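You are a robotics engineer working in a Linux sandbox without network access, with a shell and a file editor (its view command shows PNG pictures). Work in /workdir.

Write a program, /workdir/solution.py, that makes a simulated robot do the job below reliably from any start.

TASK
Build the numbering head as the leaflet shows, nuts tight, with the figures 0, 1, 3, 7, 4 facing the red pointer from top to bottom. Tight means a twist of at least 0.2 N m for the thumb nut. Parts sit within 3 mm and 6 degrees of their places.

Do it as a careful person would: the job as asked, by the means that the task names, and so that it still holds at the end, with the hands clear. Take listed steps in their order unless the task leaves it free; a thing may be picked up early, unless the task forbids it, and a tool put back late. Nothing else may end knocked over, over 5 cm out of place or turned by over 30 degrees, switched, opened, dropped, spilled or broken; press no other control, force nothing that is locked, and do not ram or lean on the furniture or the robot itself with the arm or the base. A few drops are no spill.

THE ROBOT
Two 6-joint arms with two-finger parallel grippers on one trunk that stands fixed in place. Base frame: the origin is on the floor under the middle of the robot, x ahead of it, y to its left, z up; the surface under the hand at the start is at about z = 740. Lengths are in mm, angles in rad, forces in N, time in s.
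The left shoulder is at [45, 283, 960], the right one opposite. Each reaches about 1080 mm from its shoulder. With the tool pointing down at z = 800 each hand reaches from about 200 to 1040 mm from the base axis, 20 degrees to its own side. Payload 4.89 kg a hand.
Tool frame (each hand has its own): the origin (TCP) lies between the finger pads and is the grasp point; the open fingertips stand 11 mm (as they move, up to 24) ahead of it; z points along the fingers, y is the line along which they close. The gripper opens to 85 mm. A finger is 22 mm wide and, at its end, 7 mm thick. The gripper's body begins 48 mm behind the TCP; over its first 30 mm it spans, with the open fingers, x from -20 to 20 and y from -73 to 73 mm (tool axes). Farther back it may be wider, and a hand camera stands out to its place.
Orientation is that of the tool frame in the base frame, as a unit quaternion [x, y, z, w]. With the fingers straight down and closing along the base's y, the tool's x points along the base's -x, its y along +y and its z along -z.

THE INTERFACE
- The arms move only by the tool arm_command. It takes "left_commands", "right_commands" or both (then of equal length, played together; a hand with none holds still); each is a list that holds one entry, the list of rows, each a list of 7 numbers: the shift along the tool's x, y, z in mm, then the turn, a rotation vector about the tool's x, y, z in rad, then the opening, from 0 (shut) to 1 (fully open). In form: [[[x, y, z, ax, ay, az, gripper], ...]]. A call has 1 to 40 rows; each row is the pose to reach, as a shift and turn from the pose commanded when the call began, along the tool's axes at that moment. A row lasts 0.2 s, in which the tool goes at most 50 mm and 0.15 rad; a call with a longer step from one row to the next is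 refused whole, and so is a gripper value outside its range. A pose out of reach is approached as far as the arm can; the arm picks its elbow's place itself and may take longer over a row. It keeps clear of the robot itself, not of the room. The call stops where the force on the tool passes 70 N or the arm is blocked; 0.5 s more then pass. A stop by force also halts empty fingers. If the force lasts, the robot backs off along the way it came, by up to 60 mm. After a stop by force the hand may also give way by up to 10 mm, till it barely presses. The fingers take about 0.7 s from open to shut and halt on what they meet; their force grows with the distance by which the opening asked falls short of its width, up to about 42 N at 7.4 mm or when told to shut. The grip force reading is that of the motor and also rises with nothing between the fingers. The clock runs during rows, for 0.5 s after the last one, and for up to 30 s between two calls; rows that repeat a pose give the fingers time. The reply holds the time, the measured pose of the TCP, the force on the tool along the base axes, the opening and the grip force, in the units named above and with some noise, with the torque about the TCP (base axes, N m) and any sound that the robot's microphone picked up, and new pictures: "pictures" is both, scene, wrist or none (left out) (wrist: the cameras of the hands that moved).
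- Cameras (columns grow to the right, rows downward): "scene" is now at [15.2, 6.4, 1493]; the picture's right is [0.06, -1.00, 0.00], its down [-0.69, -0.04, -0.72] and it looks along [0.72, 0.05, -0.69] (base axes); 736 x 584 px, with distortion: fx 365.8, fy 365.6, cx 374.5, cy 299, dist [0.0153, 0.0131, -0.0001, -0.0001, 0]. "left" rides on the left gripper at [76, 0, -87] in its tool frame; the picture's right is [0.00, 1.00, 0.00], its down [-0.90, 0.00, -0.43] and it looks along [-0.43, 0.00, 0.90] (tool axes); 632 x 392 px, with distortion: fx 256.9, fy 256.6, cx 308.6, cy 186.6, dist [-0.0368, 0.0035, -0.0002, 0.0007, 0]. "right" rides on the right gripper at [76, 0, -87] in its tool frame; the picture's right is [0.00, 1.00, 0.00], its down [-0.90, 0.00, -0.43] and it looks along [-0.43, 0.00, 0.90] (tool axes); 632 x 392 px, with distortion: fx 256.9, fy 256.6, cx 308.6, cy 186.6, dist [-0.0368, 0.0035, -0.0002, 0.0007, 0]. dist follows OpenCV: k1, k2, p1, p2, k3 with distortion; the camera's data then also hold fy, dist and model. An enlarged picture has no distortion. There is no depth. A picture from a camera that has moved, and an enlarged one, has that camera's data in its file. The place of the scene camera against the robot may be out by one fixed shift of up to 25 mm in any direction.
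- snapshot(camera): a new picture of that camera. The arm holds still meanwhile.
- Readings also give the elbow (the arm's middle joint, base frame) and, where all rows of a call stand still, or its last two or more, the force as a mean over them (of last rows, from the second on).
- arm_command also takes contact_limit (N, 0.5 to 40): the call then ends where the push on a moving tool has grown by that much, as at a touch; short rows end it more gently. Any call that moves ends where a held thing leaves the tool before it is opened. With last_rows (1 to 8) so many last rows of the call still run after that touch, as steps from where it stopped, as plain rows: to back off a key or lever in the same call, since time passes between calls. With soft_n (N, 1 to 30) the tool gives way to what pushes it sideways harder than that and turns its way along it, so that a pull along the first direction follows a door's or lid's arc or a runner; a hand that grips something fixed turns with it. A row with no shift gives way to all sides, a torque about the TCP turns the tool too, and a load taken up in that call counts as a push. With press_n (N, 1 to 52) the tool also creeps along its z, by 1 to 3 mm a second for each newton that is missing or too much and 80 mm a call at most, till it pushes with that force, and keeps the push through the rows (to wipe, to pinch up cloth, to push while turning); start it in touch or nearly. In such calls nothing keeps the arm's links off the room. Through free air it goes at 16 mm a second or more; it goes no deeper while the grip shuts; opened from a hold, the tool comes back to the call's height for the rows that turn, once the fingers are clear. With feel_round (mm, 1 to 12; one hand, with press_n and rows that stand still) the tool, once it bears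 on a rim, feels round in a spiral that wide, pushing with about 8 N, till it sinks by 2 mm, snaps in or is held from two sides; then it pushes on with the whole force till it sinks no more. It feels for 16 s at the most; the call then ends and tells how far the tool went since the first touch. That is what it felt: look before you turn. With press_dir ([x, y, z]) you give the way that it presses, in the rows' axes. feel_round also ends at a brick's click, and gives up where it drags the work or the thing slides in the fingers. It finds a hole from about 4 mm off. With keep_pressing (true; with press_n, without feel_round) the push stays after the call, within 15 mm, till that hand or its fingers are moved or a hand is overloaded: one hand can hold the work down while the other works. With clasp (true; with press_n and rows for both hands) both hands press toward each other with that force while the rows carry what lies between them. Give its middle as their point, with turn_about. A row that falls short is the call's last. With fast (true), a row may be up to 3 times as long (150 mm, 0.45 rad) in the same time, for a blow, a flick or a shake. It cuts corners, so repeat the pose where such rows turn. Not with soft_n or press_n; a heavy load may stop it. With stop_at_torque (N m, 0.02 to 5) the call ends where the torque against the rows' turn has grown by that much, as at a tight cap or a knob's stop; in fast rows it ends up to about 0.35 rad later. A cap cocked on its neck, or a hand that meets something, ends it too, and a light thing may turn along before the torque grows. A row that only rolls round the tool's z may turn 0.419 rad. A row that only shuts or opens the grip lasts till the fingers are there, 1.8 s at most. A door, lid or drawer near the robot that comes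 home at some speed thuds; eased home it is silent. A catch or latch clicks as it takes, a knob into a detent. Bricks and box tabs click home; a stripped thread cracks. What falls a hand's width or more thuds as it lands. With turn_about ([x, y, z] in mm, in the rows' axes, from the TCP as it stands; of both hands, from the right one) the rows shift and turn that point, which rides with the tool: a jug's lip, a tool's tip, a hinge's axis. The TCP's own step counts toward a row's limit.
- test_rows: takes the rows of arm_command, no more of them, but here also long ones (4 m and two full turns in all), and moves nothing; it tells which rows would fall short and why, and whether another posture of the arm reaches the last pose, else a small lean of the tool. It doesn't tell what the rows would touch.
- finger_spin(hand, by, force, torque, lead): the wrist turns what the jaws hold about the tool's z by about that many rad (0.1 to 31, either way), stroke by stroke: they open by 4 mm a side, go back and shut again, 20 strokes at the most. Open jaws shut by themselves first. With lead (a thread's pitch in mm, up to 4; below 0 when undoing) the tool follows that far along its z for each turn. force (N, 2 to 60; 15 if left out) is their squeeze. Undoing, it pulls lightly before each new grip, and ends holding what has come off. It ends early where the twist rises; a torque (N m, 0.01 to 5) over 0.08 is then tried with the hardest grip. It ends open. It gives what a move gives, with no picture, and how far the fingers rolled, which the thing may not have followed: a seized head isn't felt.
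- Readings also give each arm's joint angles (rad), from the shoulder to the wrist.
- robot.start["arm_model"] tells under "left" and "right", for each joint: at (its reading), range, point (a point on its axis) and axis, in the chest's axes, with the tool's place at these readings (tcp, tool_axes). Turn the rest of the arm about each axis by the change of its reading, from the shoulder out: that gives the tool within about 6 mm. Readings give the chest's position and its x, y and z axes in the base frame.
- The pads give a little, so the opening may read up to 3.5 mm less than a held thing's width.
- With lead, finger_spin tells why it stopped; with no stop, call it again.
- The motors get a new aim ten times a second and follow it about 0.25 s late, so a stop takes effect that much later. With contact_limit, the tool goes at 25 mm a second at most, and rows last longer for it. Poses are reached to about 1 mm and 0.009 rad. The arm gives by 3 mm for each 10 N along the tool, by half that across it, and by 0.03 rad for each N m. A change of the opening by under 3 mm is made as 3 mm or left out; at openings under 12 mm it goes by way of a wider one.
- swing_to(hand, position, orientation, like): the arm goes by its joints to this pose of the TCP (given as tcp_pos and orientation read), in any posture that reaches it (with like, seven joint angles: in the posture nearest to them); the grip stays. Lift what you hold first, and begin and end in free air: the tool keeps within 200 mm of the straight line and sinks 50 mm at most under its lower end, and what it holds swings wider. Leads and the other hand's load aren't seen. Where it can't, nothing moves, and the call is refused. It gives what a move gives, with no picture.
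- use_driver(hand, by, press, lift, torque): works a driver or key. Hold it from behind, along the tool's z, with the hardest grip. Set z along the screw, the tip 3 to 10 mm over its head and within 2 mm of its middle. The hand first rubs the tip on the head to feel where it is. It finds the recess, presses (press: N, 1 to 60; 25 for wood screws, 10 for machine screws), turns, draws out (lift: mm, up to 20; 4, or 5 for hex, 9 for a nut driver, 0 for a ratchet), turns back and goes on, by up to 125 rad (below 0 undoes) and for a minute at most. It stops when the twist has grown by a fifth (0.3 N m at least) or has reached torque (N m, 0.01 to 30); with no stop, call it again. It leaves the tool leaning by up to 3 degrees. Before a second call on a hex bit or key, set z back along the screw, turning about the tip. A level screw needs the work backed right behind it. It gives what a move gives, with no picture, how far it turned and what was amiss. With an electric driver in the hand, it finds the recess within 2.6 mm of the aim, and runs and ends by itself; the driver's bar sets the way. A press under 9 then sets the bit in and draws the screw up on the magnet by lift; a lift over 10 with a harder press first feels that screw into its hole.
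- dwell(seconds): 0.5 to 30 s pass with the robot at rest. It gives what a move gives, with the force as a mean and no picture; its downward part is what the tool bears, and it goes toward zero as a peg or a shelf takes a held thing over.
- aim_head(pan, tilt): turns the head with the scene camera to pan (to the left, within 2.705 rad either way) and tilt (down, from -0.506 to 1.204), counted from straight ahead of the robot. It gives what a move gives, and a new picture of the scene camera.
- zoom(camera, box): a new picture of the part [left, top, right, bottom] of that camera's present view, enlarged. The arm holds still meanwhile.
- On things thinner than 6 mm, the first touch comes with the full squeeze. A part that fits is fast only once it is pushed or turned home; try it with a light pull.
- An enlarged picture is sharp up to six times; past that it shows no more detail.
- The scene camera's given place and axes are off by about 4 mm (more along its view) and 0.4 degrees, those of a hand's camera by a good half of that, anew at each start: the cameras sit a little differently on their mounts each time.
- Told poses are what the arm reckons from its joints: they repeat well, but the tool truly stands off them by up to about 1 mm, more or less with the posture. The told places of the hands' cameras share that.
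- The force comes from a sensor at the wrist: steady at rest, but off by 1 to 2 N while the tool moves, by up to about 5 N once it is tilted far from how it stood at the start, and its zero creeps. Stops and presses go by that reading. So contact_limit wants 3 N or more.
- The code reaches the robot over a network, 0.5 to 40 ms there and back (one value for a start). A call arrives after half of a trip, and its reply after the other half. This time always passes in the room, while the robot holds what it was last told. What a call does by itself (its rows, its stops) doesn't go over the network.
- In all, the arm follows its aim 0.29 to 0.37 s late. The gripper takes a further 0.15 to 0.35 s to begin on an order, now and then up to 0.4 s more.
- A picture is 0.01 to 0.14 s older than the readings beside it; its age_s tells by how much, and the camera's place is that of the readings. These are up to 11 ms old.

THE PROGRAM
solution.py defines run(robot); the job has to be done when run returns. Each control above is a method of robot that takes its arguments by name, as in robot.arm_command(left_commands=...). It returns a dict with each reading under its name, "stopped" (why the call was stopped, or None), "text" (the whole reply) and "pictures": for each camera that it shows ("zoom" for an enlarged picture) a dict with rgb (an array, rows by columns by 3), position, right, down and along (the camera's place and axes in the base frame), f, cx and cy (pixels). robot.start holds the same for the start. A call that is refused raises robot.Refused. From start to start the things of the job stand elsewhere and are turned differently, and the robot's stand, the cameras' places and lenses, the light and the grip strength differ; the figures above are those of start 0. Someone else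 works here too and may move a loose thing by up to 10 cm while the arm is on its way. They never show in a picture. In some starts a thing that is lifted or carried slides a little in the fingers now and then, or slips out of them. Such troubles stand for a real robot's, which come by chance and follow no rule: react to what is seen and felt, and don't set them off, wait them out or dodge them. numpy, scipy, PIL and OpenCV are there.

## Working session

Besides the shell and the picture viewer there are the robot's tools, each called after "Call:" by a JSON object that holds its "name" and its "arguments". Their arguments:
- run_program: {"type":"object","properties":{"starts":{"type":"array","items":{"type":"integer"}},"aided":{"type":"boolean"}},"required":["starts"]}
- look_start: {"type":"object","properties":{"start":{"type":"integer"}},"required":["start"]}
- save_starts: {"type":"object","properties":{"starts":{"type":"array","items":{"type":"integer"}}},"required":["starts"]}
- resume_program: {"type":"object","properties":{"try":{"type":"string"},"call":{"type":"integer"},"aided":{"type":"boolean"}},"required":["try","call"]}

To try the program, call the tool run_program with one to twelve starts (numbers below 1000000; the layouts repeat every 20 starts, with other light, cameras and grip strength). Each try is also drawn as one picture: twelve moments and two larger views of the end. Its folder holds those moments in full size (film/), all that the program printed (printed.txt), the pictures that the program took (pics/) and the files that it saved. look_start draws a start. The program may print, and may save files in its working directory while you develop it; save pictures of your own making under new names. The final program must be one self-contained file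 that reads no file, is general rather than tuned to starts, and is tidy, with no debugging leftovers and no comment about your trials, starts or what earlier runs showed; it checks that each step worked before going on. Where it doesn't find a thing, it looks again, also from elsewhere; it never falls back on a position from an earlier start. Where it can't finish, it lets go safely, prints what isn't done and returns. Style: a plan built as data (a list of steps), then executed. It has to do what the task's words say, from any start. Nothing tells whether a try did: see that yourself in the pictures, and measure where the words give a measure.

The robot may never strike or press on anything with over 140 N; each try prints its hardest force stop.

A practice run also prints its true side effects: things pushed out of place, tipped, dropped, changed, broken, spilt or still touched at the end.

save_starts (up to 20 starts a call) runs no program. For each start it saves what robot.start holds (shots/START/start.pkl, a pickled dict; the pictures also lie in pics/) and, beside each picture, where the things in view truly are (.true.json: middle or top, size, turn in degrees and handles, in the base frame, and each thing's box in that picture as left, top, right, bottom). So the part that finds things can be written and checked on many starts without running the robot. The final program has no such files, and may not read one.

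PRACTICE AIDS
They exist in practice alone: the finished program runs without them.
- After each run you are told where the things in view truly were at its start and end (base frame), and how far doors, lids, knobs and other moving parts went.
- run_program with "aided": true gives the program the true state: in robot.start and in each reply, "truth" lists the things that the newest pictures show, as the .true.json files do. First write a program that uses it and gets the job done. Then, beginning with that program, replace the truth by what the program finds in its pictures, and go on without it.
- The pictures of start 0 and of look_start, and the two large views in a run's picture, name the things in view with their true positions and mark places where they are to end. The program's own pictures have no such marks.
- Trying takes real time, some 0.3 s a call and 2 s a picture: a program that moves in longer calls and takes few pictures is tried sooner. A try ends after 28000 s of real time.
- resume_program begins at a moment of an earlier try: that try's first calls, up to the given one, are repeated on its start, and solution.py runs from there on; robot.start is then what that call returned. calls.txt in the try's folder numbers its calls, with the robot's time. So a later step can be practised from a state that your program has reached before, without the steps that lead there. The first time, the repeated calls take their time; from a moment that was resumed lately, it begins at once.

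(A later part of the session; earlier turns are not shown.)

```bash
cd /workdir && sed -n 900,1400p dev/final.py
```

```text
    def touch(self, pose, force=TOUCH_FORCE):
        """Goes slowly towards the pose; tells whether it met something on the way."""
        return self.follow(line(self.pose, pose), contact_limit=force)

    def press(self, shifts, force, **options):
        """Goes through the shifts while bearing straight down with that force."""
        self.play(np.pad(shifts @ self.axes, [(0, 0), (0, 3)]), press_n=force, press_dir=(-UP @ self.axes).tolist(),
                  **options)

    def rise(self, height):
        self.go(self.drawn_in(shifted(self.pose, height * UP)))

    def set_opening(self, opening):
        if opening != self.asked_opening:
            self.asked_opening = opening
            self.play(np.zeros((2, 6)))

    def view(self, points, past_gripper=True):
        """An enlarged picture of the points from this hand's camera."""
        eye, axes = self.position + self.axes @ self.eye, self.axes @ self.camera_axes
        points = np.vstack([points, points.mean(axis=0) + at_height(circle(SMALLEST_VIEW, 4), 0) @ axes.T])
        view = View(self.controls.zoom(self.side, View(self.lens, eye, axes), points), eye, axes)
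        if past_gripper:
            for corners in box_corners(gripper_boxes(self.opening)[:3]):
                for mirror in (1, -1):
                    view.hide(self.position + (corners * [1, mirror, 1]) @ self.axes.T)
            if self.held is not None:
                view.hide(self.from_tool(self.held).corners())
        return view


# ---------------------------------------------------------------- the workbench and what is on it

FAIR_FIT, GOOD_FIT, SURE_FIT, CLEAR_FIT, BEYOND_DOUBT = 0.33, 0.42, 0.54, 0.62, 0.72
ROUTE_GAP, WALL_GAP = 15.0, 22.0
CARRY_Z, FARTHEST_X = TABLE_Z + 38, 1140.0
ON_THE_TABLE = (5, 5, 2, 0.02, 0.02, 0.1)
ANYHOW = (5, 5, 2, 0.1, 0.1, 0.1)


@dataclass(frozen=True)
class Seat:
    """Where a part belongs: on which posts, how high over the plate, and with which figure in front."""
    shape: Shape
    posts: tuple
    level: float
    figure: int = 0

    def on(self, base):
        spot = base.place([np.mean([POSTS[post][0] for post in self.posts]), 0, BASE.height / 2 + POST_HEIGHT])
        return standing(self.shape, spot, PLATE_Z + self.level, base.yaw - self.figure * FIGURE_STEP)


def post_tips(base):
    """The point midway between the tips of the posts."""
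    return base.place([MIDWAY, 0, BASE.height / 2 + POST_HEIGHT])


def at_best_depth(view, base):
    """The base fitted anew from nearer and farther, as the plate's rounded edges show more than one line."""
    sight = post_tips(base) - view.eye
    fits = [refine(view, replace(base, centre=base.centre + rise * sight / sight[2]),
                   np.array([5, 5, 4, 0.003, 0.003, 0.05]), np.eye(3), 5) for rise in range(-6, 7, 2)]
    return max(fits, key=lambda fit: fit[1])[0]


def upright_pose(arm, spot, z):
    """The tool straight down over the spot, with its roll in the middle of its range."""
    pose = np.array([spot[0], spot[1], z, 0.0, 0.0])
    pose[3] = arm.posture(pose)[0]
    return pose


class Bench:
    """Keeps track of where things are, and moves the hands among them."""

    def __init__(self, robot):
        self.controls = Controls(robot)
        self.arms = [Arm(self.controls, side) for side in ("left", "right")]
        self.head, self.head_shift, self.lined_up = None, np.zeros(3), False
        self.map = self.table = self.leaflet = self.base = self.board = self.stand = None
        self.first_map, self.first_things, self.newcomers = None, [], []
        self.loose, self.filled, self.tried_in_vain, self.blocked_grips = [], [], [], []

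    def posts(self):
        return [Seat(POST, (post,), 0).on(self.base) for post in POSTS]

    def mounted(self):
        return [seat.on(self.base) for seat in self.filled]

    def to_mount(self, shape):
        return COUNTS[shape] - sum(seat.shape is shape for seat in self.filled)

    def missing(self, shape):
        return self.to_mount(shape) - sum(thing.shape is shape for thing in self.loose)

    def tries(self, thing):
        return sum(old.shape is thing.shape and old.distance(thing) < 2 * SAME_PLACE for old in self.tried_in_vain)

    def lacks(self, shape):
        """Whether a part of that shape is missing, or all that are seen have been tried in vain twice."""
        return self.missing(shape) > 0 or all(self.tries(thing) > 1 for thing in self.loose if thing.shape is shape)

    def add_loose(self, thing):
        self.loose = [other for other in self.loose if not other.may_be(thing)] + [thing]

    def behind_leaflet(self, thing):
        _, aside, before = self.leaflet.local(thing.centre)
        return before < 0 and abs(aside) < LEAFLET.width / 2 + 0.7 * thing.shape.width

    def assembly(self):
        return self.posts() + self.mounted()

    def holders(self):
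        """The things that parts lie on, each before the one that it stands on."""
        things = [self.base]
        if self.board:
            things += [standing(RAIL, self.board.centre, TABLE_Z + BOARD.height, self.board.yaw), self.board]
        if self.stand:
            things += [self.stand]
        return things

    def obstacles(self, near=None, leave_out=None):
        """Points on all things, or those near a place, in groups; leave_out is what the fingers are to meet."""
        def skin(things):
            return [thing.place(thing.shape.skin) for thing in things
                    if leave_out is None or thing.shape is not leave_out.shape
                    or norm(thing.centre - leave_out.centre) > 4]

        if self.base is None:
            return []
        peg = [standing(PEG, self.stand.centre, TABLE_Z + STAND.height)] if self.stand else []
        groups = skin([self.leaflet] + self.holders() + peg + self.loose) + [np.vstack(skin(self.assembly()))]
        if near is not None:
            groups = [points[norm((points - near)[:, :2], axis=1) < 110 + 2 * (points[:, 2] - TABLE_Z)]
                      for points in groups]
        return [points for points in groups if len(points)]

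    def floor_under(self, point, margin=3):
        under = [thing for thing in self.holders() + self.mounted() + self.loose
                 if np.all(abs(thing.local(point))[:2] < thing.shape.outline.max(axis=0) + margin)]
        return max([TABLE_Z] + [thing.top for thing in under if thing.top < point[2]])

    def settled(self, thing, eye):
        """The thing moved along the line of sight to where something bears it."""
        sight = (thing.centre - eye) / (thing.centre - eye)[2]
        for floor in [holder.top for holder in self.holders()] + [TABLE_Z]:
            centre = thing.centre + sight * (floor - thing.bottom)
            if abs(self.floor_under(centre) - floor) < 2:
                break
        return levelled(Thing(thing.shape, centre, thing.axes))

    def likely(self, view, thing):
        """From 1 down to 0 for a loose part that would be on a post, in the air, sunk in, or mere lines."""
        if self.behind_leaflet(thing) or min(thing.distance(post) for post in self.posts()) < 10:
            return 0.0
        floors, all_round = [self.floor_under(thing.centre, margin) for margin in (3, 13)], 1.0
        if not thing.is_flat:
            floors += [TABLE_Z, self.floor_under(min(thing.corners(), key=lambda corner: corner[2]) + 3 * UP)]
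            all_round = min(1.0, 3 * least_agreement(view, thing))
            if thing.shape.colour in ("white", "black"):
                all_round *= min(1.0, 0.55 + 3 * colour_share(view, self.table, thing))
        return all_round * np.exp(-(max(0.0, min(abs(thing.bottom - floor) for floor in floors) - 2) / 4) ** 2)

    # Moving the hands.

    def ways(self, arm, held, start, goal):
        """Corner poses of ways to the goal: straight, then low over the table for a part, then over the posts."""
        def over(pose, height):
            return shifted(pose, UP * max(0.0, height - underside(pose, arm.opening, held)))

        back = (start - goal)[:3] * [1, 1, 0]
        if norm(back) < 40:
            yield [start, goal]
        for height in (CARRY_Z, CARRY_Z + 25) if held is not None else ():
            for short in (0, 60, 110):
                if short < norm(back):
                    near = over(shifted(goal, short * unit(back)), height)
                    crossing = path_through([over(start, height), over(shifted(near, -500 * UP), height)])
                    yield [start, over(start, height), *(over(pose, height) for pose in crossing), near, goal]
        for extra, inward in ((20, 0), (20, 80), (80, 80), (80, 200), (170, 200)):
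            up, down = over(start, TIP_Z + extra), over(goal, TIP_Z + extra)
            yield [start, up, arm.drawn_in(up, inward), arm.drawn_in(down, inward), down, goal]

    def route(self, arm, goal):
        """The first way that keeps well clear of everything, or else the one that comes nearest to that."""
        start, obstacles, tried = arm.pose, self.obstacles(), []
        sunk = arm.held and replace(arm.held, centre=arm.held.centre - arm.held.shape.slide * UP @ arm.axes)

        def gaps(poses):
            return np.array([arm.gaps(pose, obstacles, arm.opening, sunk).min() for pose in poses])

        ends = gaps([start, goal])
        for way in self.ways(arm, sunk, start, goal):
            path = path_through([start] + [arm.drawn_in(pose) for pose in path_through(way)]) or [goal]
            from_ends = norm(np.array(path)[:, None, :2] - [start[:2], goal[:2]], axis=-1)
            wanted, found = np.minimum(ROUTE_GAP, np.min(ends + 0.15 * from_ends, axis=1)), gaps(path)
            if np.all(found > wanted - 1):
                return path
            if found.min() > min(*ends, 4) - 1:
                tried.append((np.min(found - wanted), path))
        if not tried:
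            raise Trouble(f"no free way for the {arm.side} hand")
        return max(tried, key=lambda entry: entry[0])[1]

    def park(self, arm):
        if not arm.is_parked:
            arm.follow(self.route(arm, arm.drawn_in(arm.home)))

    def park_both(self):
        for arm in self.arms:
            self.park(arm)

    def fly(self, arm, goal):
        for other in self.arms:
            if other is not arm:
                self.park(other)
        goal = arm.drawn_in(arm.unwound(goal))
        if norm(goal[:3] - arm.position) > 2 or norm(goal[3:] - arm.pose[3:]) > 0.02:
            arm.follow(self.route(arm, goal))

    # Looking with the head.

    def head_view(self, points):
        if self.head is None:
            self.head = self.controls.call("aim_head", pan=0.0, tilt=0.7)["pictures"]["scene"]
        picture = self.controls.zoom("scene", View(self.head, self.head["position"] + self.head_shift), points)
        return View(picture, picture["position"] + self.head_shift)

    def head_views(self):
        self.park_both()
        return [self.head_view(np.array([[x, y, z] for x, z in ((540, TABLE_Z), (1180, TABLE_Z), (1000, 900))
                                         for y in (middle - 270, middle + 270)])) for middle in (-500, 0, 500)]

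    def survey(self):
        """Finds all that is on the table with the head camera, and where something unknown has turned up."""
        self.find_parts(self.find_fixtures())
        known = [self.base] + self.assembly() + self.loose
        if self.first_map is None:
            self.first_map, self.first_things = self.map, [copy(thing) for thing in known]
        self.newcomers = self.map.newcomers(self.first_map, known + self.first_things)

    def find_fixtures(self):
        """Finds the table, the leaflet and the base with the head camera; returns its map."""
        table_map = TableMap([self.head_views()])
        self.table, self.leaflet = table_map.table, table_map.leaflet()
        for arm in self.arms:
            arm.bound = np.max(arm.sign * GRID[self.table][:, 1]) - WALL_GAP
        table_map.hide(self.leaflet.corners())
        self.find_base(table_map.base())
        return table_map

    def fit_base(self, view, spot, yaws, span, rise, seats=()):
        """The base near the spot, about rise at most off its height; a part may be at each of the seats."""
        def fit(near, yaws, span, apart):
            sight = (near.centre - view.eye) / (near.centre - view.eye)[2]
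            guesses = [standing(near.shape, near.centre + sight * (floor - near.bottom), floor, yaw)
                       for floor in TABLE_Z + np.unique(np.outer([-1, 1], np.arange(0, rise / 4, apart)))
                       for yaw in yaws]
            return measure(view, guesses, span, (5, 5, rise / 8, 0.003, 0.003, 0.05),
                           likely=lambda base: np.exp(-((base.bottom - TABLE_Z) / rise) ** 2))

        base = standing(BASE if self.to_mount(CHEEK) else STACKED_BASE, spot, yaw=yaws[0])
        for seat in (*self.filled, *seats):
            view.hide(seat.on(base).corners() - UP)
        base, quality = fit(base, yaws, span, 16)
        if quality < CLEAR_FIT:
            closer = fit(base, base.yaw + np.arange(-3, 4) * 0.035, max(8, span), 7)
            base, quality = max((base, quality), closer, key=lambda entry: entry[1])
        return base if quality > GOOD_FIT else None

    def base_from_head(self, spot):
        rough = [standing(BASE, spot), standing(POST, spot, PLATE_Z)]
        return self.head_view(np.vstack([surroundings(thing, 45) for thing in rough]))

    def find_base(self, spot):
        view = self.base_from_head(spot)
        base = self.lined_up and self.fit_base(view, self.base.centre, [self.base.yaw], 6, 4)
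        if not base:
            view.cover[:] = 0
            yaws = np.arange(48) * np.pi / 24 + (self.base.yaw if self.base else 0)
            base = self.fit_base(view, spot, yaws, 25, 6 if self.lined_up else 120)
        if not base:
            raise Trouble("the base isn't seen clearly")
        self.base = base

    def find_parts(self, table_map):
        for thing in self.assembly():
            table_map.hide(thing.corners())
        sightings = [(thing, eye) for thing, eye in table_map.parts(self.base)
                     if self.to_mount(thing.shape) and not self.behind_leaflet(thing)]
        self.find_holders([thing for thing, _ in sightings])
        hidden = [old for old in self.loose if not table_map.shows(old) or any(new.covers(old) for new, _ in sightings)]
        self.loose = []
        for thing in [self.settled(thing, eye) for thing, eye in sightings]:
            self.add_loose(thing)
        for old in hidden:
            if self.missing(old.shape) > 0 and not any(old.may_be(new) for new in self.loose):
                self.add_loose(old)
        self.map = table_map

    def find_holders(self, parts):
        """The rings' board lies under a row of them, the peg stand under the sleeve."""
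        rings = [thing for thing in parts if thing.shape is RING]
        rows = [[ring for ring in rings if abs(np.cross(unit(b.centre - a.centre), ring.centre - a.centre)[2]) < 6]
                for a, b in combinations(rings, 2)]
        row = sorted(max(rows, key=len, default=[]), key=lambda ring: ring.centre[0])
        if len(row) >= (5 if self.board else 3):
            middle = (row[0].centre + row[-1].centre) / 2
            self.board = standing(BOARD, middle, yaw=bearing(row[-1].centre - row[0].centre))
        for thing in parts:
            if thing.shape is RING and self.board:
                thing.axes = self.board.axes
            if thing.shape is SLEEVE and self.stand is None:
                self.stand = standing(STAND, thing.centre)

    # Looking with the hands.

    def sweep(self):
        """Looks for the parts from both hands, from many places over the table."""
        cameras = [[], []]
        for arm, views in zip(self.arms, cameras):
            for x, y in ((680, 450), (680, 250), (680, 60), (830, 60), (830, 250), (830, 450)):
                self.fly(arm, np.array([x, arm.sign * y, 980, 0, 0]))
                views.append(arm.view(GRID[self.table] + TABLE_Z * UP))
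        table_map = TableMap(cameras, self.table)
        table_map.hide(surroundings(self.leaflet, 8))
        self.find_parts(table_map)

    def find_fallen(self, shape):
        """Looks closely for a part: among look-alikes, newcomers and patches of its colour, and round the posts."""
        clues = [thing for thing in self.loose if thing.shape.colour == shape.colour and self.missing(thing.shape) < 0]
        clues += [standing(shape, spot) for spot in self.newcomers[:3]]
        patches = [standing(shape, spot) for spot in self.map.patches(shape.colour, self.loose + clues)]
        clues += [thing for thing in patches if thing.centre[0] < FARTHEST_X and not self.behind_leaflet(thing)][:3]
        by_the_posts = [standing(shape, self.base.place([x, y, 0])) for x in (-35, 30) for y in (-30, 30)]
        for things, least in ((clues, CLEAR_FIT), (by_the_posts, SURE_FIT), (clues, GOOD_FIT)):
            for thing in things:
                if self.lacks(shape):
                    self.look_from_above(thing, least)

    def look_from_above(self, thing, least=GOOD_FIT):
        """Measures a loose part from high up; near the base, from the side that isn't hidden by the posts."""
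        arm = min(self.arms, key=lambda arm: norm(arm.shoulder - thing.centre))
        pose = upright_pose(arm, thing.centre, TIP_Z + 45)
        if thing.distance(self.base) < 120:
            pose[3] += np.clip(wrap(bearing(self.base.centre - thing.centre) - pose[3]), -2.7, 2.7)
        arm.set_opening(FULL_OPENING)
        self.fly(arm, pose)
        return self.look_at(arm, thing, 35, least)

    def base_view(self, arm, margin):
        return arm.view(np.vstack([surroundings(thing, margin) for thing in [self.base] + self.posts()]))

    def sees_base(self, arm, span=8, seats=()):
        """Measures the base anew; tells whether it is near where it was."""
        yaws = self.base.yaw + np.array([0, -span, span]) / 150
        base = self.fit_base(self.base_view(arm, span), self.base.centre, yaws, span, 4, seats)
        self.base = base or self.base
        return base is not None

    def look_at_base(self, arm, span=8):
        if not self.sees_base(arm, span):
            raise Trouble("the base isn't where it was")

    def line_up_hands(self):
        """Finds how far each hand's camera sits off its told place, from views of the base."""
        from_head = self.base
        for arm in sorted(self.arms, key=lambda arm: norm(arm.shoulder - from_head.centre)):
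            rows, tips = [], []
            for offset in (0.0, -1.4, 1.4):
                pose = arm.drawn_in(np.array([*self.base.centre[:2], TIP_Z + 50, 0, 0]))
                pose[3] = arm.posture(pose)[0] + offset
                self.fly(arm, pose)
                span, turns = (40, np.arange(4) * np.pi / 2) if self.base is from_head else (10, np.zeros(1))
                view = self.base_view(arm, span)
                base = self.fit_base(view, self.base.centre, self.base.yaw + turns, span, 30)
                if base:
                    self.base = at_best_depth(view, base)
                    rows.append(np.hstack([np.eye(3)[:, :2], arm.axes]))
                    tips.append(post_tips(self.base) - TIP_Z * UP)
            if len(rows) < 2:
                raise Trouble(f"the {arm.side} hand's camera doesn't see the base")
            error = np.linalg.lstsq(np.vstack(rows), np.concatenate(tips), rcond=None)[0][2:]
            arm.eye = arm.eye - error
            self.base.centre = self.base.centre - rows[-1][:, 2:] @ error

    def line_up_head(self):
        """Finds how far the head camera sits off its told place, from the base as the hands have measured it."""
        self.park_both()
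        seen = self.fit_base(self.base_from_head(self.base.centre), self.base.centre, [self.base.yaw], 35, 120)
        if seen is None or norm(self.base.centre - seen.centre) > 45:
            raise Trouble("the head camera doesn't see the base where the hands do")
        self.head_shift, self.lined_up = self.base.centre - seen.centre, True

    def look_at(self, arm, thing, span, least=GOOD_FIT):
        """Measures a loose part near where it was last seen, whichever way it lies; None if it isn't there."""
        self.loose = [other for other in self.loose if other is not thing]
        floors = {self.floor_under(thing.centre + out * span * heading(angle) + 200 * UP)
                  for angle in np.arange(8) * np.pi / 4 for out in (0, 0.7)}
        alike = [shape for shape in COUNTS if shape.colour == thing.shape.colour and self.to_mount(shape)]
        turns = {DISC: (0, -0.21, 0.21), CHEEK: (0, -0.1, 0.1)}.get(thing.shape, (0,))
        guesses = [thing] + [lying(shape, thing.centre, floor, turn(more * UP) @ thing.axes)
                             for shape, floor, more in product(alike, floors, turns)]
        view = arm.view(np.vstack([surroundings(guess, span + 3) for guess in guesses]))
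        for other in self.assembly() + [other for other in self.loose if not other.may_be(thing)]:
            view.hide(other.corners() + UP)
        by_colour = view.brass_only() if thing.shape.colour == "brass" else view
        likely = partial(self.likely, by_colour)
        if thing.is_flat:
            found, quality = measure(view, guesses, span, ON_THE_TABLE, likely=likely)
        else:
            found, quality = measure(by_colour, guesses, span, ANYHOW, likely=likely)
        if quality < CLEAR_FIT:
            wanted = [shape for shape in alike if self.missing(shape) > 0] or [thing.shape]
            guesses = [lying(shape, thing.centre, floor, axes)
                       for shape, floor in product(wanted, floors) for axes in ways_to_lie(shape)]
            fallen, its_quality = measure(by_colour, guesses, span, ANYHOW, likely=likely)
            if its_quality - 0.04 > quality:
                found, quality = fallen, its_quality - 0.04
        found = levelled(figures_on_top(view, found) if found.shape is DISC else found)
        if quality < least:
            return None
        if quality > BEYOND_DOUBT:
            self.tried_in_vain = [old for old in self.tried_in_vain if old.distance(found) > 2 * SAME_PLACE]
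        if found.shape is RING and self.board and found.is_flat and abs(found.bottom - RAIL_Z) < 3:
            aside = self.board.local(found.centre)[1]
            self.board.centre = self.board.place([0, aside if abs(aside) < 15 else 0, 0])
        self.add_loose(found)
        return found

    def look_in_hand(self, arm):
        """Measures how the part sits between the fingers."""
        expected = arm.from_tool(arm.held)
        guesses = [Thing(expected.shape, expected.centre - slide * UP, turn(lean * arm.axes[:, 1]) @ expected.axes)
                   for slide in np.arange(0, expected.shape.slide + 1, 7.5) for lean in (0, -0.12, 0.12)]
        view = arm.view(np.vstack([surroundings(guess, 10) for guess in guesses]), past_gripper=False)
        found, quality = measure(view, guesses, 6, (3, 0.5, 2, 0.005, 0.1, 0.01), arm.axes, arm.axes.T[::2])
        if quality < FAIR_FIT:
            raise Trouble(f"the {expected.shape.name} isn't seen in the fingers")
        arm.held = arm.to_tool(found)

    def look_at_seat(self, arm, seat, least):
        """The part that is at its seat or held up over it; None if there is none."""
        expected, fits = seat.on(self.base), []
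        turns = np.arange(-1, 2) * 0.21 if seat.shape is DISC else [0]
        for span in (3, TIP_Z + 2 - expected.bottom):
            guesses = [Thing(seat.shape, expected.centre + rise * UP, turn(more * UP) @ expected.axes)
                       for rise in np.arange(0, span, 2.0) for more in turns]
            view = arm.view(np.vstack([surroundings(guess, 10) for guess in (guesses[0], guesses[-1])]))
            fits.append((*measure(view, guesses, 0.1, (0.6, 0.6, 3, 0.02, 0.02, 0.1)), view))
            if fits[-1][1] > CLEAR_FIT:
                break
        found, quality, view = max(fits, key=lambda fit: fit[1])
        if quality < least:
            return None
        return read_disc(view, found) if seat.shape is DISC else found


# ---------------------------------------------------------------- choosing grasps

TILTS, MOST_TILT = np.arange(-5, 6) * np.pi / 20, 0.87
GRIPS = {RING: (0, 6), DISC: (0, 7), NUT: (2, 7), CHEEK: (0, 4), SLEEVE: (30, 20), POST: (0, 12)}
LEAST_GAP, WIDE_GAP = 1.5, 12.0
ENGAGED_Z = 840.0
DETOUR = 40.0
DRAG, TWELVE_WAYS = 45.0, np.arange(12) * np.pi / 6


@dataclass
class Grasp:
    """direct: the part can go on to its seat as it is held; blind: the hand's camera won't see it on the way down."""
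    arm: Arm
    pose: np.ndarray
    opening: float
    direct: bool
    blind: bool


def crowding(gaps):
    """A price for coming near to things."""
    return np.inf if gaps.min() < LEAST_GAP else np.sum(np.maximum(WIDE_GAP - gaps, 0) ** 2) / WIDE_GAP


def out_of_sight(arm, pose, part, obstacles):
    """Whether something stands between the part and the hand's camera, as the hand comes down to the pose."""
    points = np.vstack([*obstacles, part.centre]) - part.centre
    for rise in (15, 65):
        sight = pose[:3] + rise * UP + tool_axes(pose) @ arm.eye - part.centre
        between = points[(points[:, 2] > 25) & (points[:, 2] < sight[2])]
        if np.any(norm(np.cross(between, unit(sight)), axis=1) < 4):
            return True
    return False


def grip_yaws(part):
    """The tool's yaws at which the part can be gripped and then tilted upright.

    A disc that lies on its face is taken by its corners, so that it will stand on a side half way.
    """
```

```bash
cd /workdir && sed -n 1400,1730p dev/final.py
```

```text
    """
    if not part.is_flat and part.shape is not CHEEK:
        return bearing(part.axes[:, 2]) + np.array([0, np.pi])
    count = part.shape.faces or 24
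    return part.yaw + np.arange(count) * 2 * np.pi / count + (np.pi / 2 if part.shape is DISC and part.lean < 1 else 0)


def grip_poses(bench, part, yaw, off_centre):
    """Poses that put the pads on the part as far as the floor allows, or less; each with its price."""
    (level, deepest), width = GRIPS[part.shape], part.shape.width
    middle = part.place([off_centre, 0, level * abs(part.axes[2, 2])])
    floor = max(bench.floor_under(middle + sign * (width / 2 + 4) * heading(yaw + np.pi / 2)) for sign in (1, -1))
    room = middle[2] - floor - 1.8
    for tilt in TILTS:
        cos, sin = np.cos(tilt), abs(np.sin(tilt))
        inset = min(PAD_HALF_WIDTH, max(room / (cos + sin), PAD_HALF_WIDTH - 25 * sin))
        depth, aside = min(deepest, (room - inset * sin) / cos), np.sign(tilt) * (PAD_HALF_WIDTH - inset)
        pose = np.array([*middle, yaw, tilt])
        for price, x, z in [(0, aside, depth)] + [(20, x, min(depth, 2)) for x in (-8, aside, 8)]:
            if z >= 0 and (PAD_HALF_WIDTH - np.sign(tilt) * x) * sin + z * cos < room + 0.1:
                price += 15 * abs(tilt) + 2 * max(0.0, 3 - z) + 0.4 * abs(off_centre)
                yield price, shifted(pose, -tool_axes(pose) @ [x, 0, fingertip(width) - z])


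def grasps(bench, part):
    """Ways to grip the part that are within reach, the plainest first, each with its price."""
    places = (0, -15, 15, -30, 30) if part.shape is CHEEK else (0,)
    poses = [entry for yaw in grip_yaws(part) for place in places for entry in grip_poses(bench, part, yaw, place)]
    found = []
    for arm in bench.arms:
        now = arm.pose
        for price, pose in poses:
            turned = np.hypot(wrap(pose[3] - now[3]), pose[4] - now[4])
            price += 25 * sum(norm(pose[:3] - old[:3]) < 25 and abs(np.sin(pose[3] - old[3])) < 0.5
                              for old in bench.blocked_grips)
            found.append((price + 0.5 * turned + 3 * (turned > 0.1) + norm(pose[:3] - now[:3]) / 150, arm, pose))
    for price, arm, pose in sorted(found, key=lambda entry: entry[0]):
        if arm.reaches(pose) and arm.reaches(shifted(pose, 40 * UP)):
            yield price, arm, arm.unwound(pose)


def choose_grasp(bench, part, price_after):
    """The best grasp, or None; price_after(arm, pose) rates what has to follow it."""
    obstacles, best, least = bench.obstacles(part.centre, leave_out=part), None, np.inf
    for price, arm, pose in grasps(bench, part):
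        if price >= least:
            break
        blind = out_of_sight(arm, pose, part, obstacles)
        price += 1.2 * DETOUR * blind
        shut = arm.gaps(pose, obstacles, part.shape.width)
        options = []
        for play, dearer in ((18, 0), (10, 3)) if price + crowding(shut) < least else ():
            opening = part.shape.width + play
            gaps = [shut] + [arm.gaps(shifted(pose, rise * UP), obstacles, opening) for rise in (0, 20, 40)]
            options.append((price + dearer + crowding(np.min(gaps, axis=0)), opening))
        total, opening = min(options, default=(np.inf, 0))
        if total < least and total + (after := price_after(arm, pose)) < least:
            least, best = total + after, Grasp(arm, pose, opening, after < DETOUR, blind)
    return best


def drag_shifts(bench, part, obstacles):
    """Shifts that take the part away from what is round it and towards the arms, the best first."""
    walls = np.vstack([points[points[:, 2] > part.bottom + 2] for points in obstacles] + [np.zeros(3)])

    def price(shift):
        rooms = [norm((walls[:, None] - part.corners()[::3] - share * shift)[..., :2], axis=-1).min()
                 for share in (0.3, 0.6, 1)]
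        return 0.1 * min(norm(part.centre + shift - arm.shoulder) for arm in bench.arms) - np.minimum(rooms, 25).sum()

    return sorted((DRAG * heading(angle) for angle in TWELVE_WAYS), key=price)


def choose_drag(bench, part):
    """An arm, its pose with the shut fingertips on the part, and a shift that draws it into the open, if any does."""
    obstacles = bench.obstacles(part.centre, leave_out=part)
    uphill = max(part.corners(), key=lambda corner: corner[2]) - part.centre
    for shift in drag_shifts(bench, part, obstacles)[:7] if part.bottom < PLATE_Z + 3 else ():
        spot, choices = part.centre + (0.2 * part.shape.width * unit(shift) if part.is_flat else 0.6 * uphill), []
        for arm, yaw, tilt in product(bench.arms, TWELVE_WAYS, (0.0, -0.45, 0.45, -0.9, 0.9)):
            pose = np.array([*spot[:2], part.top, yaw, tilt])
            pose = shifted(pose, -tool_axes(pose) @ [np.sign(tilt) * PAD_HALF_WIDTH, 0, fingertip(0)])
            stations = [shifted(pose, way) for way in (0, shift / 2, shift, 30 * UP)]
            if all(arm.reaches(station) for station in stations):
                gaps = np.min([arm.gaps(station, obstacles, 0) for station in stations], axis=0)
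                choices.append((crowding(gaps) + 5 * abs(tilt) + norm(pose[:3] - arm.position) / 150, arm, pose))
        least, arm, pose = min(choices, key=lambda choice: choice[0], default=(np.inf, None, None))
        if least < np.inf:
            return arm, arm.unwound(pose), shift
    return None, None, None


def choose_slide(bench, direction, length, riding):
    """A shift of the base by that length in about that direction that keeps it on the table and off other things."""
    things = [thing for thing in bench.loose + bench.holders()[1:] if thing not in riding]
    others = np.vstack([thing.place(thing.shape.skin) for thing in things + [bench.leaflet]])
    near_edge = GRID[bench.table][:, 0].min()

    def gap(shift):
        return min(BASE.gap_to(bench.base.local(others - shift) * [1, 1, 0]),
                   bench.base.centre[0] + shift[0] - BASE.width / 2 - near_edge, WIDE_GAP)

    shift = max((length / np.cos(aside) * heading(direction + aside) for aside in (0, 0.35, -0.35, 0.7, -0.7)), key=gap)
    if gap(shift) <= 0:
        raise Trouble("there is no room to move the base")
    return shift


def resting_tilt(held):
    """The tilt at which the held part can be put down, and the quarter turns it then is from upright."""
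    tilt = np.arctan2(-held.axes[0, 2], -held.axes[2, 2])
    if not held.shape.one_way_up:
        tilt = wrap(2 * tilt) / 2
    quarters = int(np.sign(tilt) * np.ceil((abs(tilt) - MOST_TILT) / (np.pi / 2)))
    return tilt - quarters * np.pi / 2, quarters


def put_poses(arm, held, target, yaw, any_way=False):
    """Poses that bring the held part to the target, those nearest to that yaw first."""
    tilt = resting_tilt(held)[0]
    if any_way or not held.shape.faces:
        yaws = yaw + np.arange(16) * np.pi / 8
    else:
        first = target.yaw - bearing(tool_axes([0, 0, 0, 0, tilt]) @ held.axes[:, 0])
        yaws = [first] if held.shape is DISC else [first, first + np.pi]
    poses = [np.array([0, 0, 0, turned, tilt]) for turned in yaws]
    poses = [arm.unwound(shifted(pose, target.centre - tool_axes(pose) @ held.centre)) for pose in poses]
    return sorted(poses, key=lambda pose: abs(pose[3] - yaw))


def choose_put(arm, held, poses, yaw, obstacles, stations, leeway=0.0):
    """The price of the best of the poses, and that pose; the hand has to be free at its stations(pose)."""
    best, least = None, np.inf
    for pose in poses:
        price, on_the_way = 0.5 * abs(pose[3] - yaw), stations(pose)
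        if price < least and all(arm.reaches(station, leeway) for station in on_the_way):
            gaps = [arm.gaps(station, obstacles, held.shape.width + 12) for station in on_the_way]
            price += crowding(np.min(gaps + [arm.gaps(on_the_way[0], obstacles, held.shape.width)], axis=0) + leeway)
            if price < least:
                best, least = pose, price
    return least, best


def choose_threading(bench, arm, held, seat, yaw, obstacles, leeway=0.0):
    """The price and pose of the best way to bring the held part down the post to its seat."""
    if resting_tilt(held)[1]:
        return np.inf, None
    target = seat.on(bench.base)
    rises = np.linspace(max(0.0, ENGAGED_Z - target.bottom), TIP_Z + 15 - target.bottom, 3)
    price, pose = choose_put(arm, held, put_poses(arm, held, target, yaw), yaw, obstacles,
                             lambda pose: [shifted(pose, rise * UP) for rise in rises], leeway)
    if pose is not None and seat.shape is DISC:
        price += 0.3 * (lowest_free(arm, pose, DISC.width, obstacles, rises[0], step=8)[2] - pose[2])
    return price, pose


def round_the_post(held, start, end):
    """Poses from start to the yaw and tilt of end that keep the held part where it is."""
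    centre = start[:3] + tool_axes(start) @ held.centre
    return [shifted(step, centre - step[:3] - tool_axes(step) @ held.centre)
            for step in line(start, np.array([*start[:3], *end[3:]]))]


def choose_twist(bench, part, target):
    """A grasp that turns a part on its post to the target's yaw, or else part of the way; and the yaw it gets to."""
    obstacles = bench.obstacles(target.centre, leave_out=target)

    def price_after(goal, arm, pose):
        held = in_tool(part, pose)
        return choose_put(arm, held, put_poses(arm, held, goal, pose[3]), pose[3], obstacles,
                          lambda put: round_the_post(held, pose, put)[::-2])[0]

    for most in (np.pi, 1.2, 0.5):
        yaw = part.yaw + np.clip(wrap(target.yaw - part.yaw), -most, most)
        grasp = choose_grasp(bench, part, partial(price_after, replace(target, axes=turn(yaw * UP))))
        if grasp and grasp.direct:
            return grasp, yaw
    return None, None


def lowest_free(arm, pose, width, obstacles, rise, step=2):
    """The pose raised, by rise at most, so that the hand is free there and all the way up."""
    while rise > 0:
        lower = shifted(pose, max(0.0, rise - step) * UP)
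        if not arm.reaches(lower) or min(arm.gaps(lower, obstacles, w).min() for w in (width, width + 12)) < 2.7:
            break
        rise = max(0.0, rise - step)
    return shifted(pose, rise * UP)


def free_spots(bench):
    """Empty places on the table, the roomiest and easiest to reach for both hands first."""
    free = bench.table.astype(np.uint8)
    cells = np.round((np.vstack(bench.obstacles()) - GRID[0, 0])[:, :2] / CELL).astype(int)
    free[tuple(np.clip(cells, 0, np.array(free.shape) - 1).T)] = 0
    room = (cv2.distanceTransform(free, cv2.DIST_L2, 5) * CELL)[::12, ::12]
    spots = GRID[::12, ::12]
    beyond = sum(np.maximum(norm((spots - arm.shoulder)[..., :2], axis=-1) - 860, 0) for arm in bench.arms)
    price = 0.3 * beyond - np.minimum(room, 100) + 0.02 * norm(spots - bench.base.centre * [1, 1, 0], axis=-1)
    return spots[room > 55][np.argsort(price[room > 55])]


def choose_rest(bench, arm):
    """A pose that puts the held part on a free place of the table, from where it can be taken on."""
    held, (tilt, quarters) = arm.held, resting_tilt(arm.held)
    level = np.array([*-tool_axes([0, 0, 0, 0, tilt]) @ held.centre, 0, tilt])
    height = TABLE_Z - min(underside(level, arm.opening, held), underside(level, arm.opening) - 2)
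    choices = []
    for spot in free_spots(bench)[:100]:
        target = Thing(held.shape, spot + height * UP)

        def stations(pose):
            next_grip = np.array([*target.centre, pose[3], -np.sign(quarters) * np.pi / 4])
            next_grip = shifted(next_grip, 5 * UP - 16 * tool_axes(next_grip)[:, 2])
            return [pose, shifted(pose, 40 * UP)] + [next_grip, shifted(next_grip, 40 * UP)] * bool(quarters)

        poses = put_poses(arm, held, target, arm.pose[3], any_way=True)
        price, pose = choose_put(arm, held, poses, arm.pose[3], bench.obstacles(spot), stations)
        if pose is not None:
            choices.append((price + 0.5 * len(choices), pose))
        if len(choices) == 6:
            break
    if not choices:
        raise Trouble(f"no free place for the {held.shape.name}")
    return min(choices, key=lambda entry: entry[0])[1]


# ---------------------------------------------------------------- the work

THREAD_PITCH = 1.25
NUT_TORQUE = 0.3
NUT_RUN = 6.6
SPIN_Z = TIP_Z + 42
PLACE_TOLERANCE, TURN_TOLERANCE, LATER_TURN_TOLERANCE = 2.8, np.radians(3), np.radians(4.7)


class Job:
    def __init__(self, robot):
        self.bench = Bench(robot)
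        self.maybe_on, self.maybe_turned = set(), []

    # The steps of the plan.

    def look_round(self):
        if not self.bench.lined_up:
            self.bench.find_fixtures()
            self.bench.line_up_hands()
            self.bench.line_up_head()
        self.bench.survey()

    def bring_base_near(self):
        """Draws the base in, if no hand could stand upright over both of its posts."""
        for _ in range(3):
            arm, beyond = self.reach_to_posts()
            if beyond < -4:
                return
            self.draw_base(bearing(arm.shoulder - self.bench.base.centre), beyond + 12)
        raise Trouble("the base is out of reach")

    def mount(self, seat):
        """Brings a part to its seat, unless an earlier attempt has got it on, and sees that it is there."""
        in_doubt = seat in self.maybe_on or self.bench.missing(seat.shape) > 0
        part = self.inspect(seat, SURE_FIT if seat.shape is RING else GOOD_FIT) if in_doubt else None
        if part is None:
            if self.maybe_turned and self.bench.to_mount(CHEEK):
                self.check(self.maybe_turned.pop())
            self.thread(self.fetch(seat), seat)
            part = self.inspect(seat)
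        self.settle(part, seat)
        self.bench.filled.append(seat)

    def check(self, seat):
        """Puts a mounted part right again if it is seen to have moved, while it can yet be got at."""
        part = self.inspect(seat)
        if part and not self.is_seated(part, seat, LATER_TURN_TOLERANCE):
            self.settle(part, seat)

    def tighten(self, seat):
        """Screws down the nut that rests on the seat's post, till it takes the torque."""
        bench, resting = self.bench, replace(seat, level=seat.level + NUT_RUN)
        if self.nearest_arm(seat.on(bench.base))[1] > 0:
            raise Trouble("the nut is out of reach")
        self.stand_over(seat)
        nut = self.inspect(seat)
        if nut is None:
            bench.filled = [other for other in bench.filled if other != resting]
            self.mount(resting)
            nut = resting.on(bench.base)
        arm, reach_down = self.stand_over(seat), fingertip(NUT.width)
        if arm.touch(upright_pose(arm, seat.on(bench.base).centre, nut.bottom + NUT.foot + 1.5 + reach_down)):
            raise Trouble("something is in the way of the fingers")
        tight = False
        for _ in range(6):
            room = arm.position[2] - reach_down - PLATE_Z - seat.level - 1.5
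            if tight or room < 0.3:
                break
            reply = bench.controls.call("finger_spin", hand=arm.side, lead=THREAD_PITCH, torque=NUT_TORQUE,
                                        by=min(16.0, 2 * np.pi * room / THREAD_PITCH))
            tight = "rose to the torque" in reply["text"]
            if reply["stopped"] and "strokes slip" not in reply["text"]:
                break
        self.withdraw(arm)
        nut = self.inspect(seat)
        if not tight or nut is None or not self.is_seated(nut, seat):
            raise Trouble("the nut isn't tight on the cheek")
        bench.filled = [other for other in bench.filled if other != resting] + [seat]

    def clear_hands(self):
        for arm in self.bench.arms:
            if arm.held is not None:
                self.set_down(arm)
            if not arm.is_parked:
                arm.set_opening(max(arm.asked_opening, 40.0))
                self.bench.park(arm)

    def recover(self):
        """Frees the hands and takes stock after a mishap; a falling part may have turned the uppermost disc."""
        self.maybe_turned = [seat for seat in self.bench.filled if seat.shape is DISC][-1:]
        self.clear_hands()
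        self.look_round()
        if self.reach_to_posts()[1] > 0:
            self.bring_base_near()

    # Taking, threading and putting down.

    def nearest_arm(self, thing):
        """The arm that can best stand upright over the thing, and by how much it falls short of that."""
        return min(((arm, arm.shortfall(upright_pose(arm, thing.centre, SPIN_Z))) for arm in self.bench.arms),
                   key=lambda entry: entry[1])

    def reach_to_posts(self):
```

```bash
cd /workdir && sed -n 1730,2030p dev/final.py
```

```text
    def reach_to_posts(self):
        """The nearest arm and its shortfall for the post that is harder to reach."""
        return max((self.nearest_arm(post) for post in self.bench.posts()), key=lambda entry: entry[1])

    def stand_over(self, seat, aside=0.0, opening=NUT.width + 12):
        """Brings the nearer hand upright over the seat, turned aside by that much; returns its arm."""
        spot = seat.on(self.bench.base)
        arm, _ = self.nearest_arm(spot)
        arm.set_opening(opening)
        self.bench.fly(arm, upright_pose(arm, spot.centre, SPIN_Z) + [0, 0, 0, aside, 0])
        return arm

    def draw_base(self, direction, length):
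        """Slides the base by a bare post, in about that direction; what lies on its plate goes along."""
        bench = self.bench
        riding = [thing for thing in bench.loose if bench.floor_under(thing.centre) == bench.base.top]
        shift = choose_slide(bench, direction, length, riding)
        post = min(bench.posts(), key=lambda post: (sum(post.distance(part) < 1 for part in bench.mounted()),
                                                    -post.centre @ shift))
        grasp = choose_grasp(bench, post, lambda arm, pose: 0.0 if arm.reaches(shifted(pose, shift)) else np.inf)
        if grasp is None:
            raise Trouble("the base can't be moved")
        arm, before = grasp.arm, bench.base.centre
        arm.set_opening(grasp.opening)
        bench.fly(arm, shifted(grasp.pose, 75 * UP))
        bench.look_at_base(arm)
        pose = shifted(grasp.pose, bench.base.centre - before)
        self.grip(arm, post, pose)
        arm.touch(shifted(pose, shift), force=35)
        arm.held = None
        arm.set_opening(grasp.opening)
        for thing in [bench.base] + riding:
            thing.centre = thing.centre + (arm.position - pose[:3]) * [1, 1, 0]
        self.withdraw(arm)
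        bench.look_at_base(arm, span=15)

    def next_part(self, shape):
        """The part to take next; while one of its kind is missing, that one is searched for first."""
        bench = self.bench
        find_fallen = partial(bench.find_fallen, shape)
        for look_again in (bench.survey, find_fallen, bench.sweep, find_fallen):
            if bench.lacks(shape):
                look_again()
        parts = [thing for thing in bench.loose if thing.shape is shape]
        if not parts:
            raise Trouble(f"no {shape.name} is found")
        return min(parts, key=lambda thing: (bench.tries(thing), thing.distance(bench.base) > 90, thing.centre[0]))

    def fetch(self, seat):
        """Takes up a part so that it can go to the seat, putting it down and taking it anew if need be."""
        part = self.next_part(seat.shape)
        for _ in range(5):
            try:
                grasp = self.take(part, seat)
            except Trouble:
                self.bench.tried_in_vain.append(part)
                raise
            if grasp.direct:
                return grasp.arm
            part = self.set_down(grasp.arm)
        raise Trouble(f"no way to bring the {seat.shape.name} to its post")

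    def take(self, part, seat):
        bench = self.bench

        def price_after(arm, pose):
            held = in_tool(part, pose)
            quarters = resting_tilt(held)[1]
            if quarters or (part.shape is DISC and part.lean > 0.1):
                return DETOUR * (1 + 2 * abs(quarters))
            return min(DETOUR, choose_threading(bench, arm, held, seat, pose[3], round_base)[0])

        for looks in range(9):
            if part is None or part.shape is not seat.shape:
                raise Trouble(f"the {seat.shape.name} isn't where it was")
            round_base = bench.obstacles(bench.base.centre, leave_out=part)
            grasp = choose_grasp(bench, part, price_after)
            if grasp is None or (grasp.blind and not looks):
                part = bench.look_from_above(self.draw_out(part) if looks else part)
                continue
            arm, way = grasp.arm, grasp.pose - grasp.arm.pose
            arm.set_opening(grasp.opening)
            if looks < 2 or norm(way[:2]) > 2.5 or norm(way[3:]) > 0.1 or grasp.blind:
                clear = part.top + 8 - underside(grasp.pose, grasp.opening)
                bench.fly(arm, shifted(grasp.pose, (clear if looks else clear + 50) * UP))
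                if not grasp.blind:
                    part = bench.look_at(arm, part, 6 if looks else 20)
                    continue
            self.grip(arm, part, grasp.pose)
            bench.loose.remove(part)
            arm.rise(27)
            return grasp
        raise Trouble(f"the {seat.shape.name} can't be taken")

    def draw_out(self, part):
        """Draws a part that lies too near to other things into the open, or else the base from it; returns it."""
        arm, pose, shift = choose_drag(self.bench, part)
        if arm is None:
            if part.distance(self.bench.base) > 130:
                raise Trouble(f"no way to get at the {part.shape.name}")
            self.draw_base(np.pi, DRAG)
            return part
        arm.set_opening(0.0)
        self.bench.fly(arm, shifted(pose, 12 * UP))
        arm.touch(pose)
        arm.press(np.outer(np.linspace(-0.25, 1, 26).clip(0), shift), 5, contact_limit=25)
        part.centre = part.centre + 0.7 * (arm.position - pose[:3]) * [1, 1, 0]
        arm.rise(25)
        return part

    def grip(self, arm, part, pose):
        if arm.touch(pose):
            self.bench.blocked_grips.append(pose)
            arm.rise(30)
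            raise Trouble(f"something is in the way at the {part.shape.name}")
        opening = arm.asked_opening
        arm.set_opening(0.0)
        if not -4 < arm.opening - part.shape.width < 3.5:
            arm.set_opening(opening)
            arm.rise(30)
            raise Trouble(f"the {part.shape.name} isn't between the pads")
        arm.held = arm.to_tool(part)
        arm.held.centre[1] = 0.0

    def release(self, arm):
        width, arm.held = arm.held.shape.width, None
        arm.set_opening(width + 12)
        self.withdraw(arm)

    def withdraw(self, arm):
        arm.rise(max(10.0, TIP_Z + 15 - underside(arm.pose, arm.opening, arm.held)))

    def threading_pose(self, arm, seat):
        obstacles = self.bench.obstacles(self.bench.base.centre)
        _, pose = choose_threading(self.bench, arm, arm.held, seat, arm.pose[3], obstacles, leeway=1.3)
        if pose is None:
            raise Trouble(f"the {seat.shape.name} can't go to its post as it is held")
        return pose

    def thread(self, arm, seat):
        """Lowers the held part over its post and lets it go as far down as the hand can get."""
        bench, over_tip = self.bench, TIP_Z - PLATE_Z - seat.level
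        for _ in range(3):
            pose = self.threading_pose(arm, seat)
            bench.fly(arm, shifted(pose, (over_tip + 25 + seat.shape.slide) * UP + 30 * heading(pose[3])))
            bench.look_at_base(arm)
            bench.look_in_hand(arm)
            pose = self.threading_pose(arm, seat)
            self.maybe_on.add(seat)
            bench.fly(arm, shifted(pose, (over_tip + 20 + seat.shape.slide) * UP))
            arm.go(shifted(pose, (over_tip + 6) * UP))
            if self.lower(arm, pose, seat):
                return self.release(arm)
            self.withdraw(arm)
            self.maybe_on.discard(seat)
        raise Trouble(f"the {seat.shape.name} doesn't go over its post")

    def lower(self, arm, pose, seat):
        """Lowers the part towards the pose, feeling its way where it is held up; tells whether it got through."""
        seat_z, obstacles = PLATE_Z + seat.level, self.bench.obstacles(pose[:3], leave_out=seat.on(self.bench.base))
        goal = lowest_free(arm, pose, seat.shape.width, obstacles, max(0.0, ENGAGED_Z - seat_z))
        through = max(seat_z, ENGAGED_Z) + 3
        for _ in range(2):
            arm.touch(np.array([*arm.position[:2], goal[2] - 3 * (seat.shape is NUT), *goal[3:]]))
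            level = seat_z + arm.position[2] - pose[2]
            if level < through:
                return True
            arm.press(np.zeros((1, 3)), 8, feel_round=3 if level > TIP_Z - 4 else 2)
            if seat_z + arm.position[2] - pose[2] < through:
                if arm.position[2] < goal[2] - 1:
                    arm.go(shifted(arm.pose, (goal[2] - arm.position[2]) * UP))
                return True
        return False

    def set_down(self, arm):
        """Puts the held part on a free place of the table; returns it."""
        bench, held = self.bench, arm.held
        pose = choose_rest(bench, arm)
        bench.fly(arm, shifted(pose, (20 + held.shape.slide) * UP))
        arm.touch(shifted(pose, -0.5 * UP))
        put = arm.from_tool(held)
        bench.loose.append(levelled(lying(held.shape, put.centre, TABLE_Z, put.axes)))
        arm.held = None
        arm.set_opening(held.shape.width + 12)
        arm.rise(bench.loose[-1].top + 15 - underside(arm.pose, arm.opening))
        return bench.loose[-1]

    # Checking and correcting.

    def inspect(self, seat, least=GOOD_FIT):
        """The part that is on the seat's post, at or over the seat, or None; looks from up to four sides."""
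        bench, empty = self.bench, 0
        arm = next((arm for arm in bench.arms if not arm.is_parked), None)
        for aside in ([None] if arm else []) + [1.0, -1.0, 2.2]:
            if aside is not None:
                arm = self.stand_over(seat, aside, opening=70.0)
            if bench.sees_base(arm, seats=[seat]):
                part = bench.look_at_seat(arm, seat, least)
                empty += aside is not None
                if part or empty == 2:
                    return part
        raise Trouble("the base isn't where it was")

    def is_seated(self, part, seat, turn_tolerance=TURN_TOLERANCE):
        target = seat.on(self.bench.base)
        turned = abs(wrap(part.yaw - target.yaw)) if seat.shape is DISC else 0.0
        return abs(part.centre[2] - target.centre[2]) < PLACE_TOLERANCE and turned < turn_tolerance

    def settle(self, part, seat):
        """Corrects the part that was seen on the post, till it sits right."""
        for corrections_left in (2, 1, 0):
            if part is None:
                raise Trouble(f"the {seat.shape.name} isn't on its post")
            if self.is_seated(part, seat):
                return
            if corrections_left:
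                self.reseat(part, seat)
                part = self.inspect(seat)
        raise Trouble(f"the {seat.shape.name} doesn't sit right")

    def reseat(self, part, seat):
        """Takes a part that is on its post once more, turns it towards its right yaw and lowers it."""
        bench, target = self.bench, seat.on(self.bench.base)
        rise = part.centre[2] - target.centre[2]
        part = standing(part.shape, target.centre, target.bottom + rise, part.yaw)
        grasp, yaw = choose_twist(bench, part, target)
        if grasp is None:
            if seat.shape is DISC:
                self.draw_base(np.pi, DRAG)
            raise Trouble(f"the {seat.shape.name} can't be turned where it is")
        arm = grasp.arm
        arm.set_opening(grasp.opening)
        bench.fly(arm, shifted(grasp.pose, (TIP_Z + 15 - underside(grasp.pose, grasp.opening)) * UP))
        bench.look_at_base(arm)
        moved = seat.on(bench.base).centre - target.centre
        self.grip(arm, Thing(part.shape, part.centre + moved, part.axes), shifted(grasp.pose, moved))
        start = arm.pose
        pose = put_poses(arm, arm.held, standing(part.shape, target.centre + moved, target.bottom, yaw), start[3])[0]
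        arm.follow(round_the_post(arm.held, shifted(start, UP), pose))
        if rise > PLACE_TOLERANCE:
            self.lower(arm, pose, seat)
        self.release(arm)


# ---------------------------------------------------------------- the plan

FIGURES_FROM_THE_TOP = (0, 1, 3, 7, 4)
ATTEMPTS = 7


@dataclass
class Step:
    words: str
    action: Callable
    arguments: tuple = ()


def make_plan():
    """The leaflet's steps, in its order."""
    plan = [Step("find the base and the parts", Job.look_round), Step("bring the base within reach", Job.bring_base_near)]
    level = 0.0
    for figure in reversed(FIGURES_FROM_THE_TOP):
        ring, disc = Seat(RING, ("front",), level), Seat(DISC, ("front",), level + RING.height, figure)
        plan += [Step(f"put on the ring under figure {figure}", Job.mount, (ring,)),
                 Step(f"put on the disc with figure {figure}", Job.mount, (disc,))]
        level = disc.level + DISC.height
    plan += [Step("put on the sleeve", Job.mount, (Seat(SLEEVE, ("rear",), 0.0),)),
             Step("check the top disc", Job.check, (disc,)),
             Step("put on the top cheek", Job.mount, (Seat(CHEEK, ("front", "rear"), level),))]
    level += CHEEK.height
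    for post in ("rear", "front"):
        plan += [Step(f"put on the {post} nut", Job.mount, (Seat(NUT, (post,), level + NUT_RUN),)),
                 Step(f"tighten the {post} nut", Job.tighten, (Seat(NUT, (post,), level),))]
    return plan + [Step("take the hands away", Job.clear_hands)]


def carry_out(job, step):
    """Tries a step till it has worked, with a fresh look at the table after each mishap."""
    for attempt in range(ATTEMPTS):
        try:
            if attempt:
                job.recover()
            step.action(job, *step.arguments)
            return True
        except Trouble as trouble:
            print(f"{step.words}: {trouble}")
    return False


def run(robot):
    job, plan = Job(robot), make_plan()
    for done, step in enumerate(plan):
        if not carry_out(job, step):
            carry_out(job, plan[-1])
            print("Not done:", "; ".join(left.words for left in plan[done:-1]))
            return
    print("The numbering head is built and both nuts are tight.")
```

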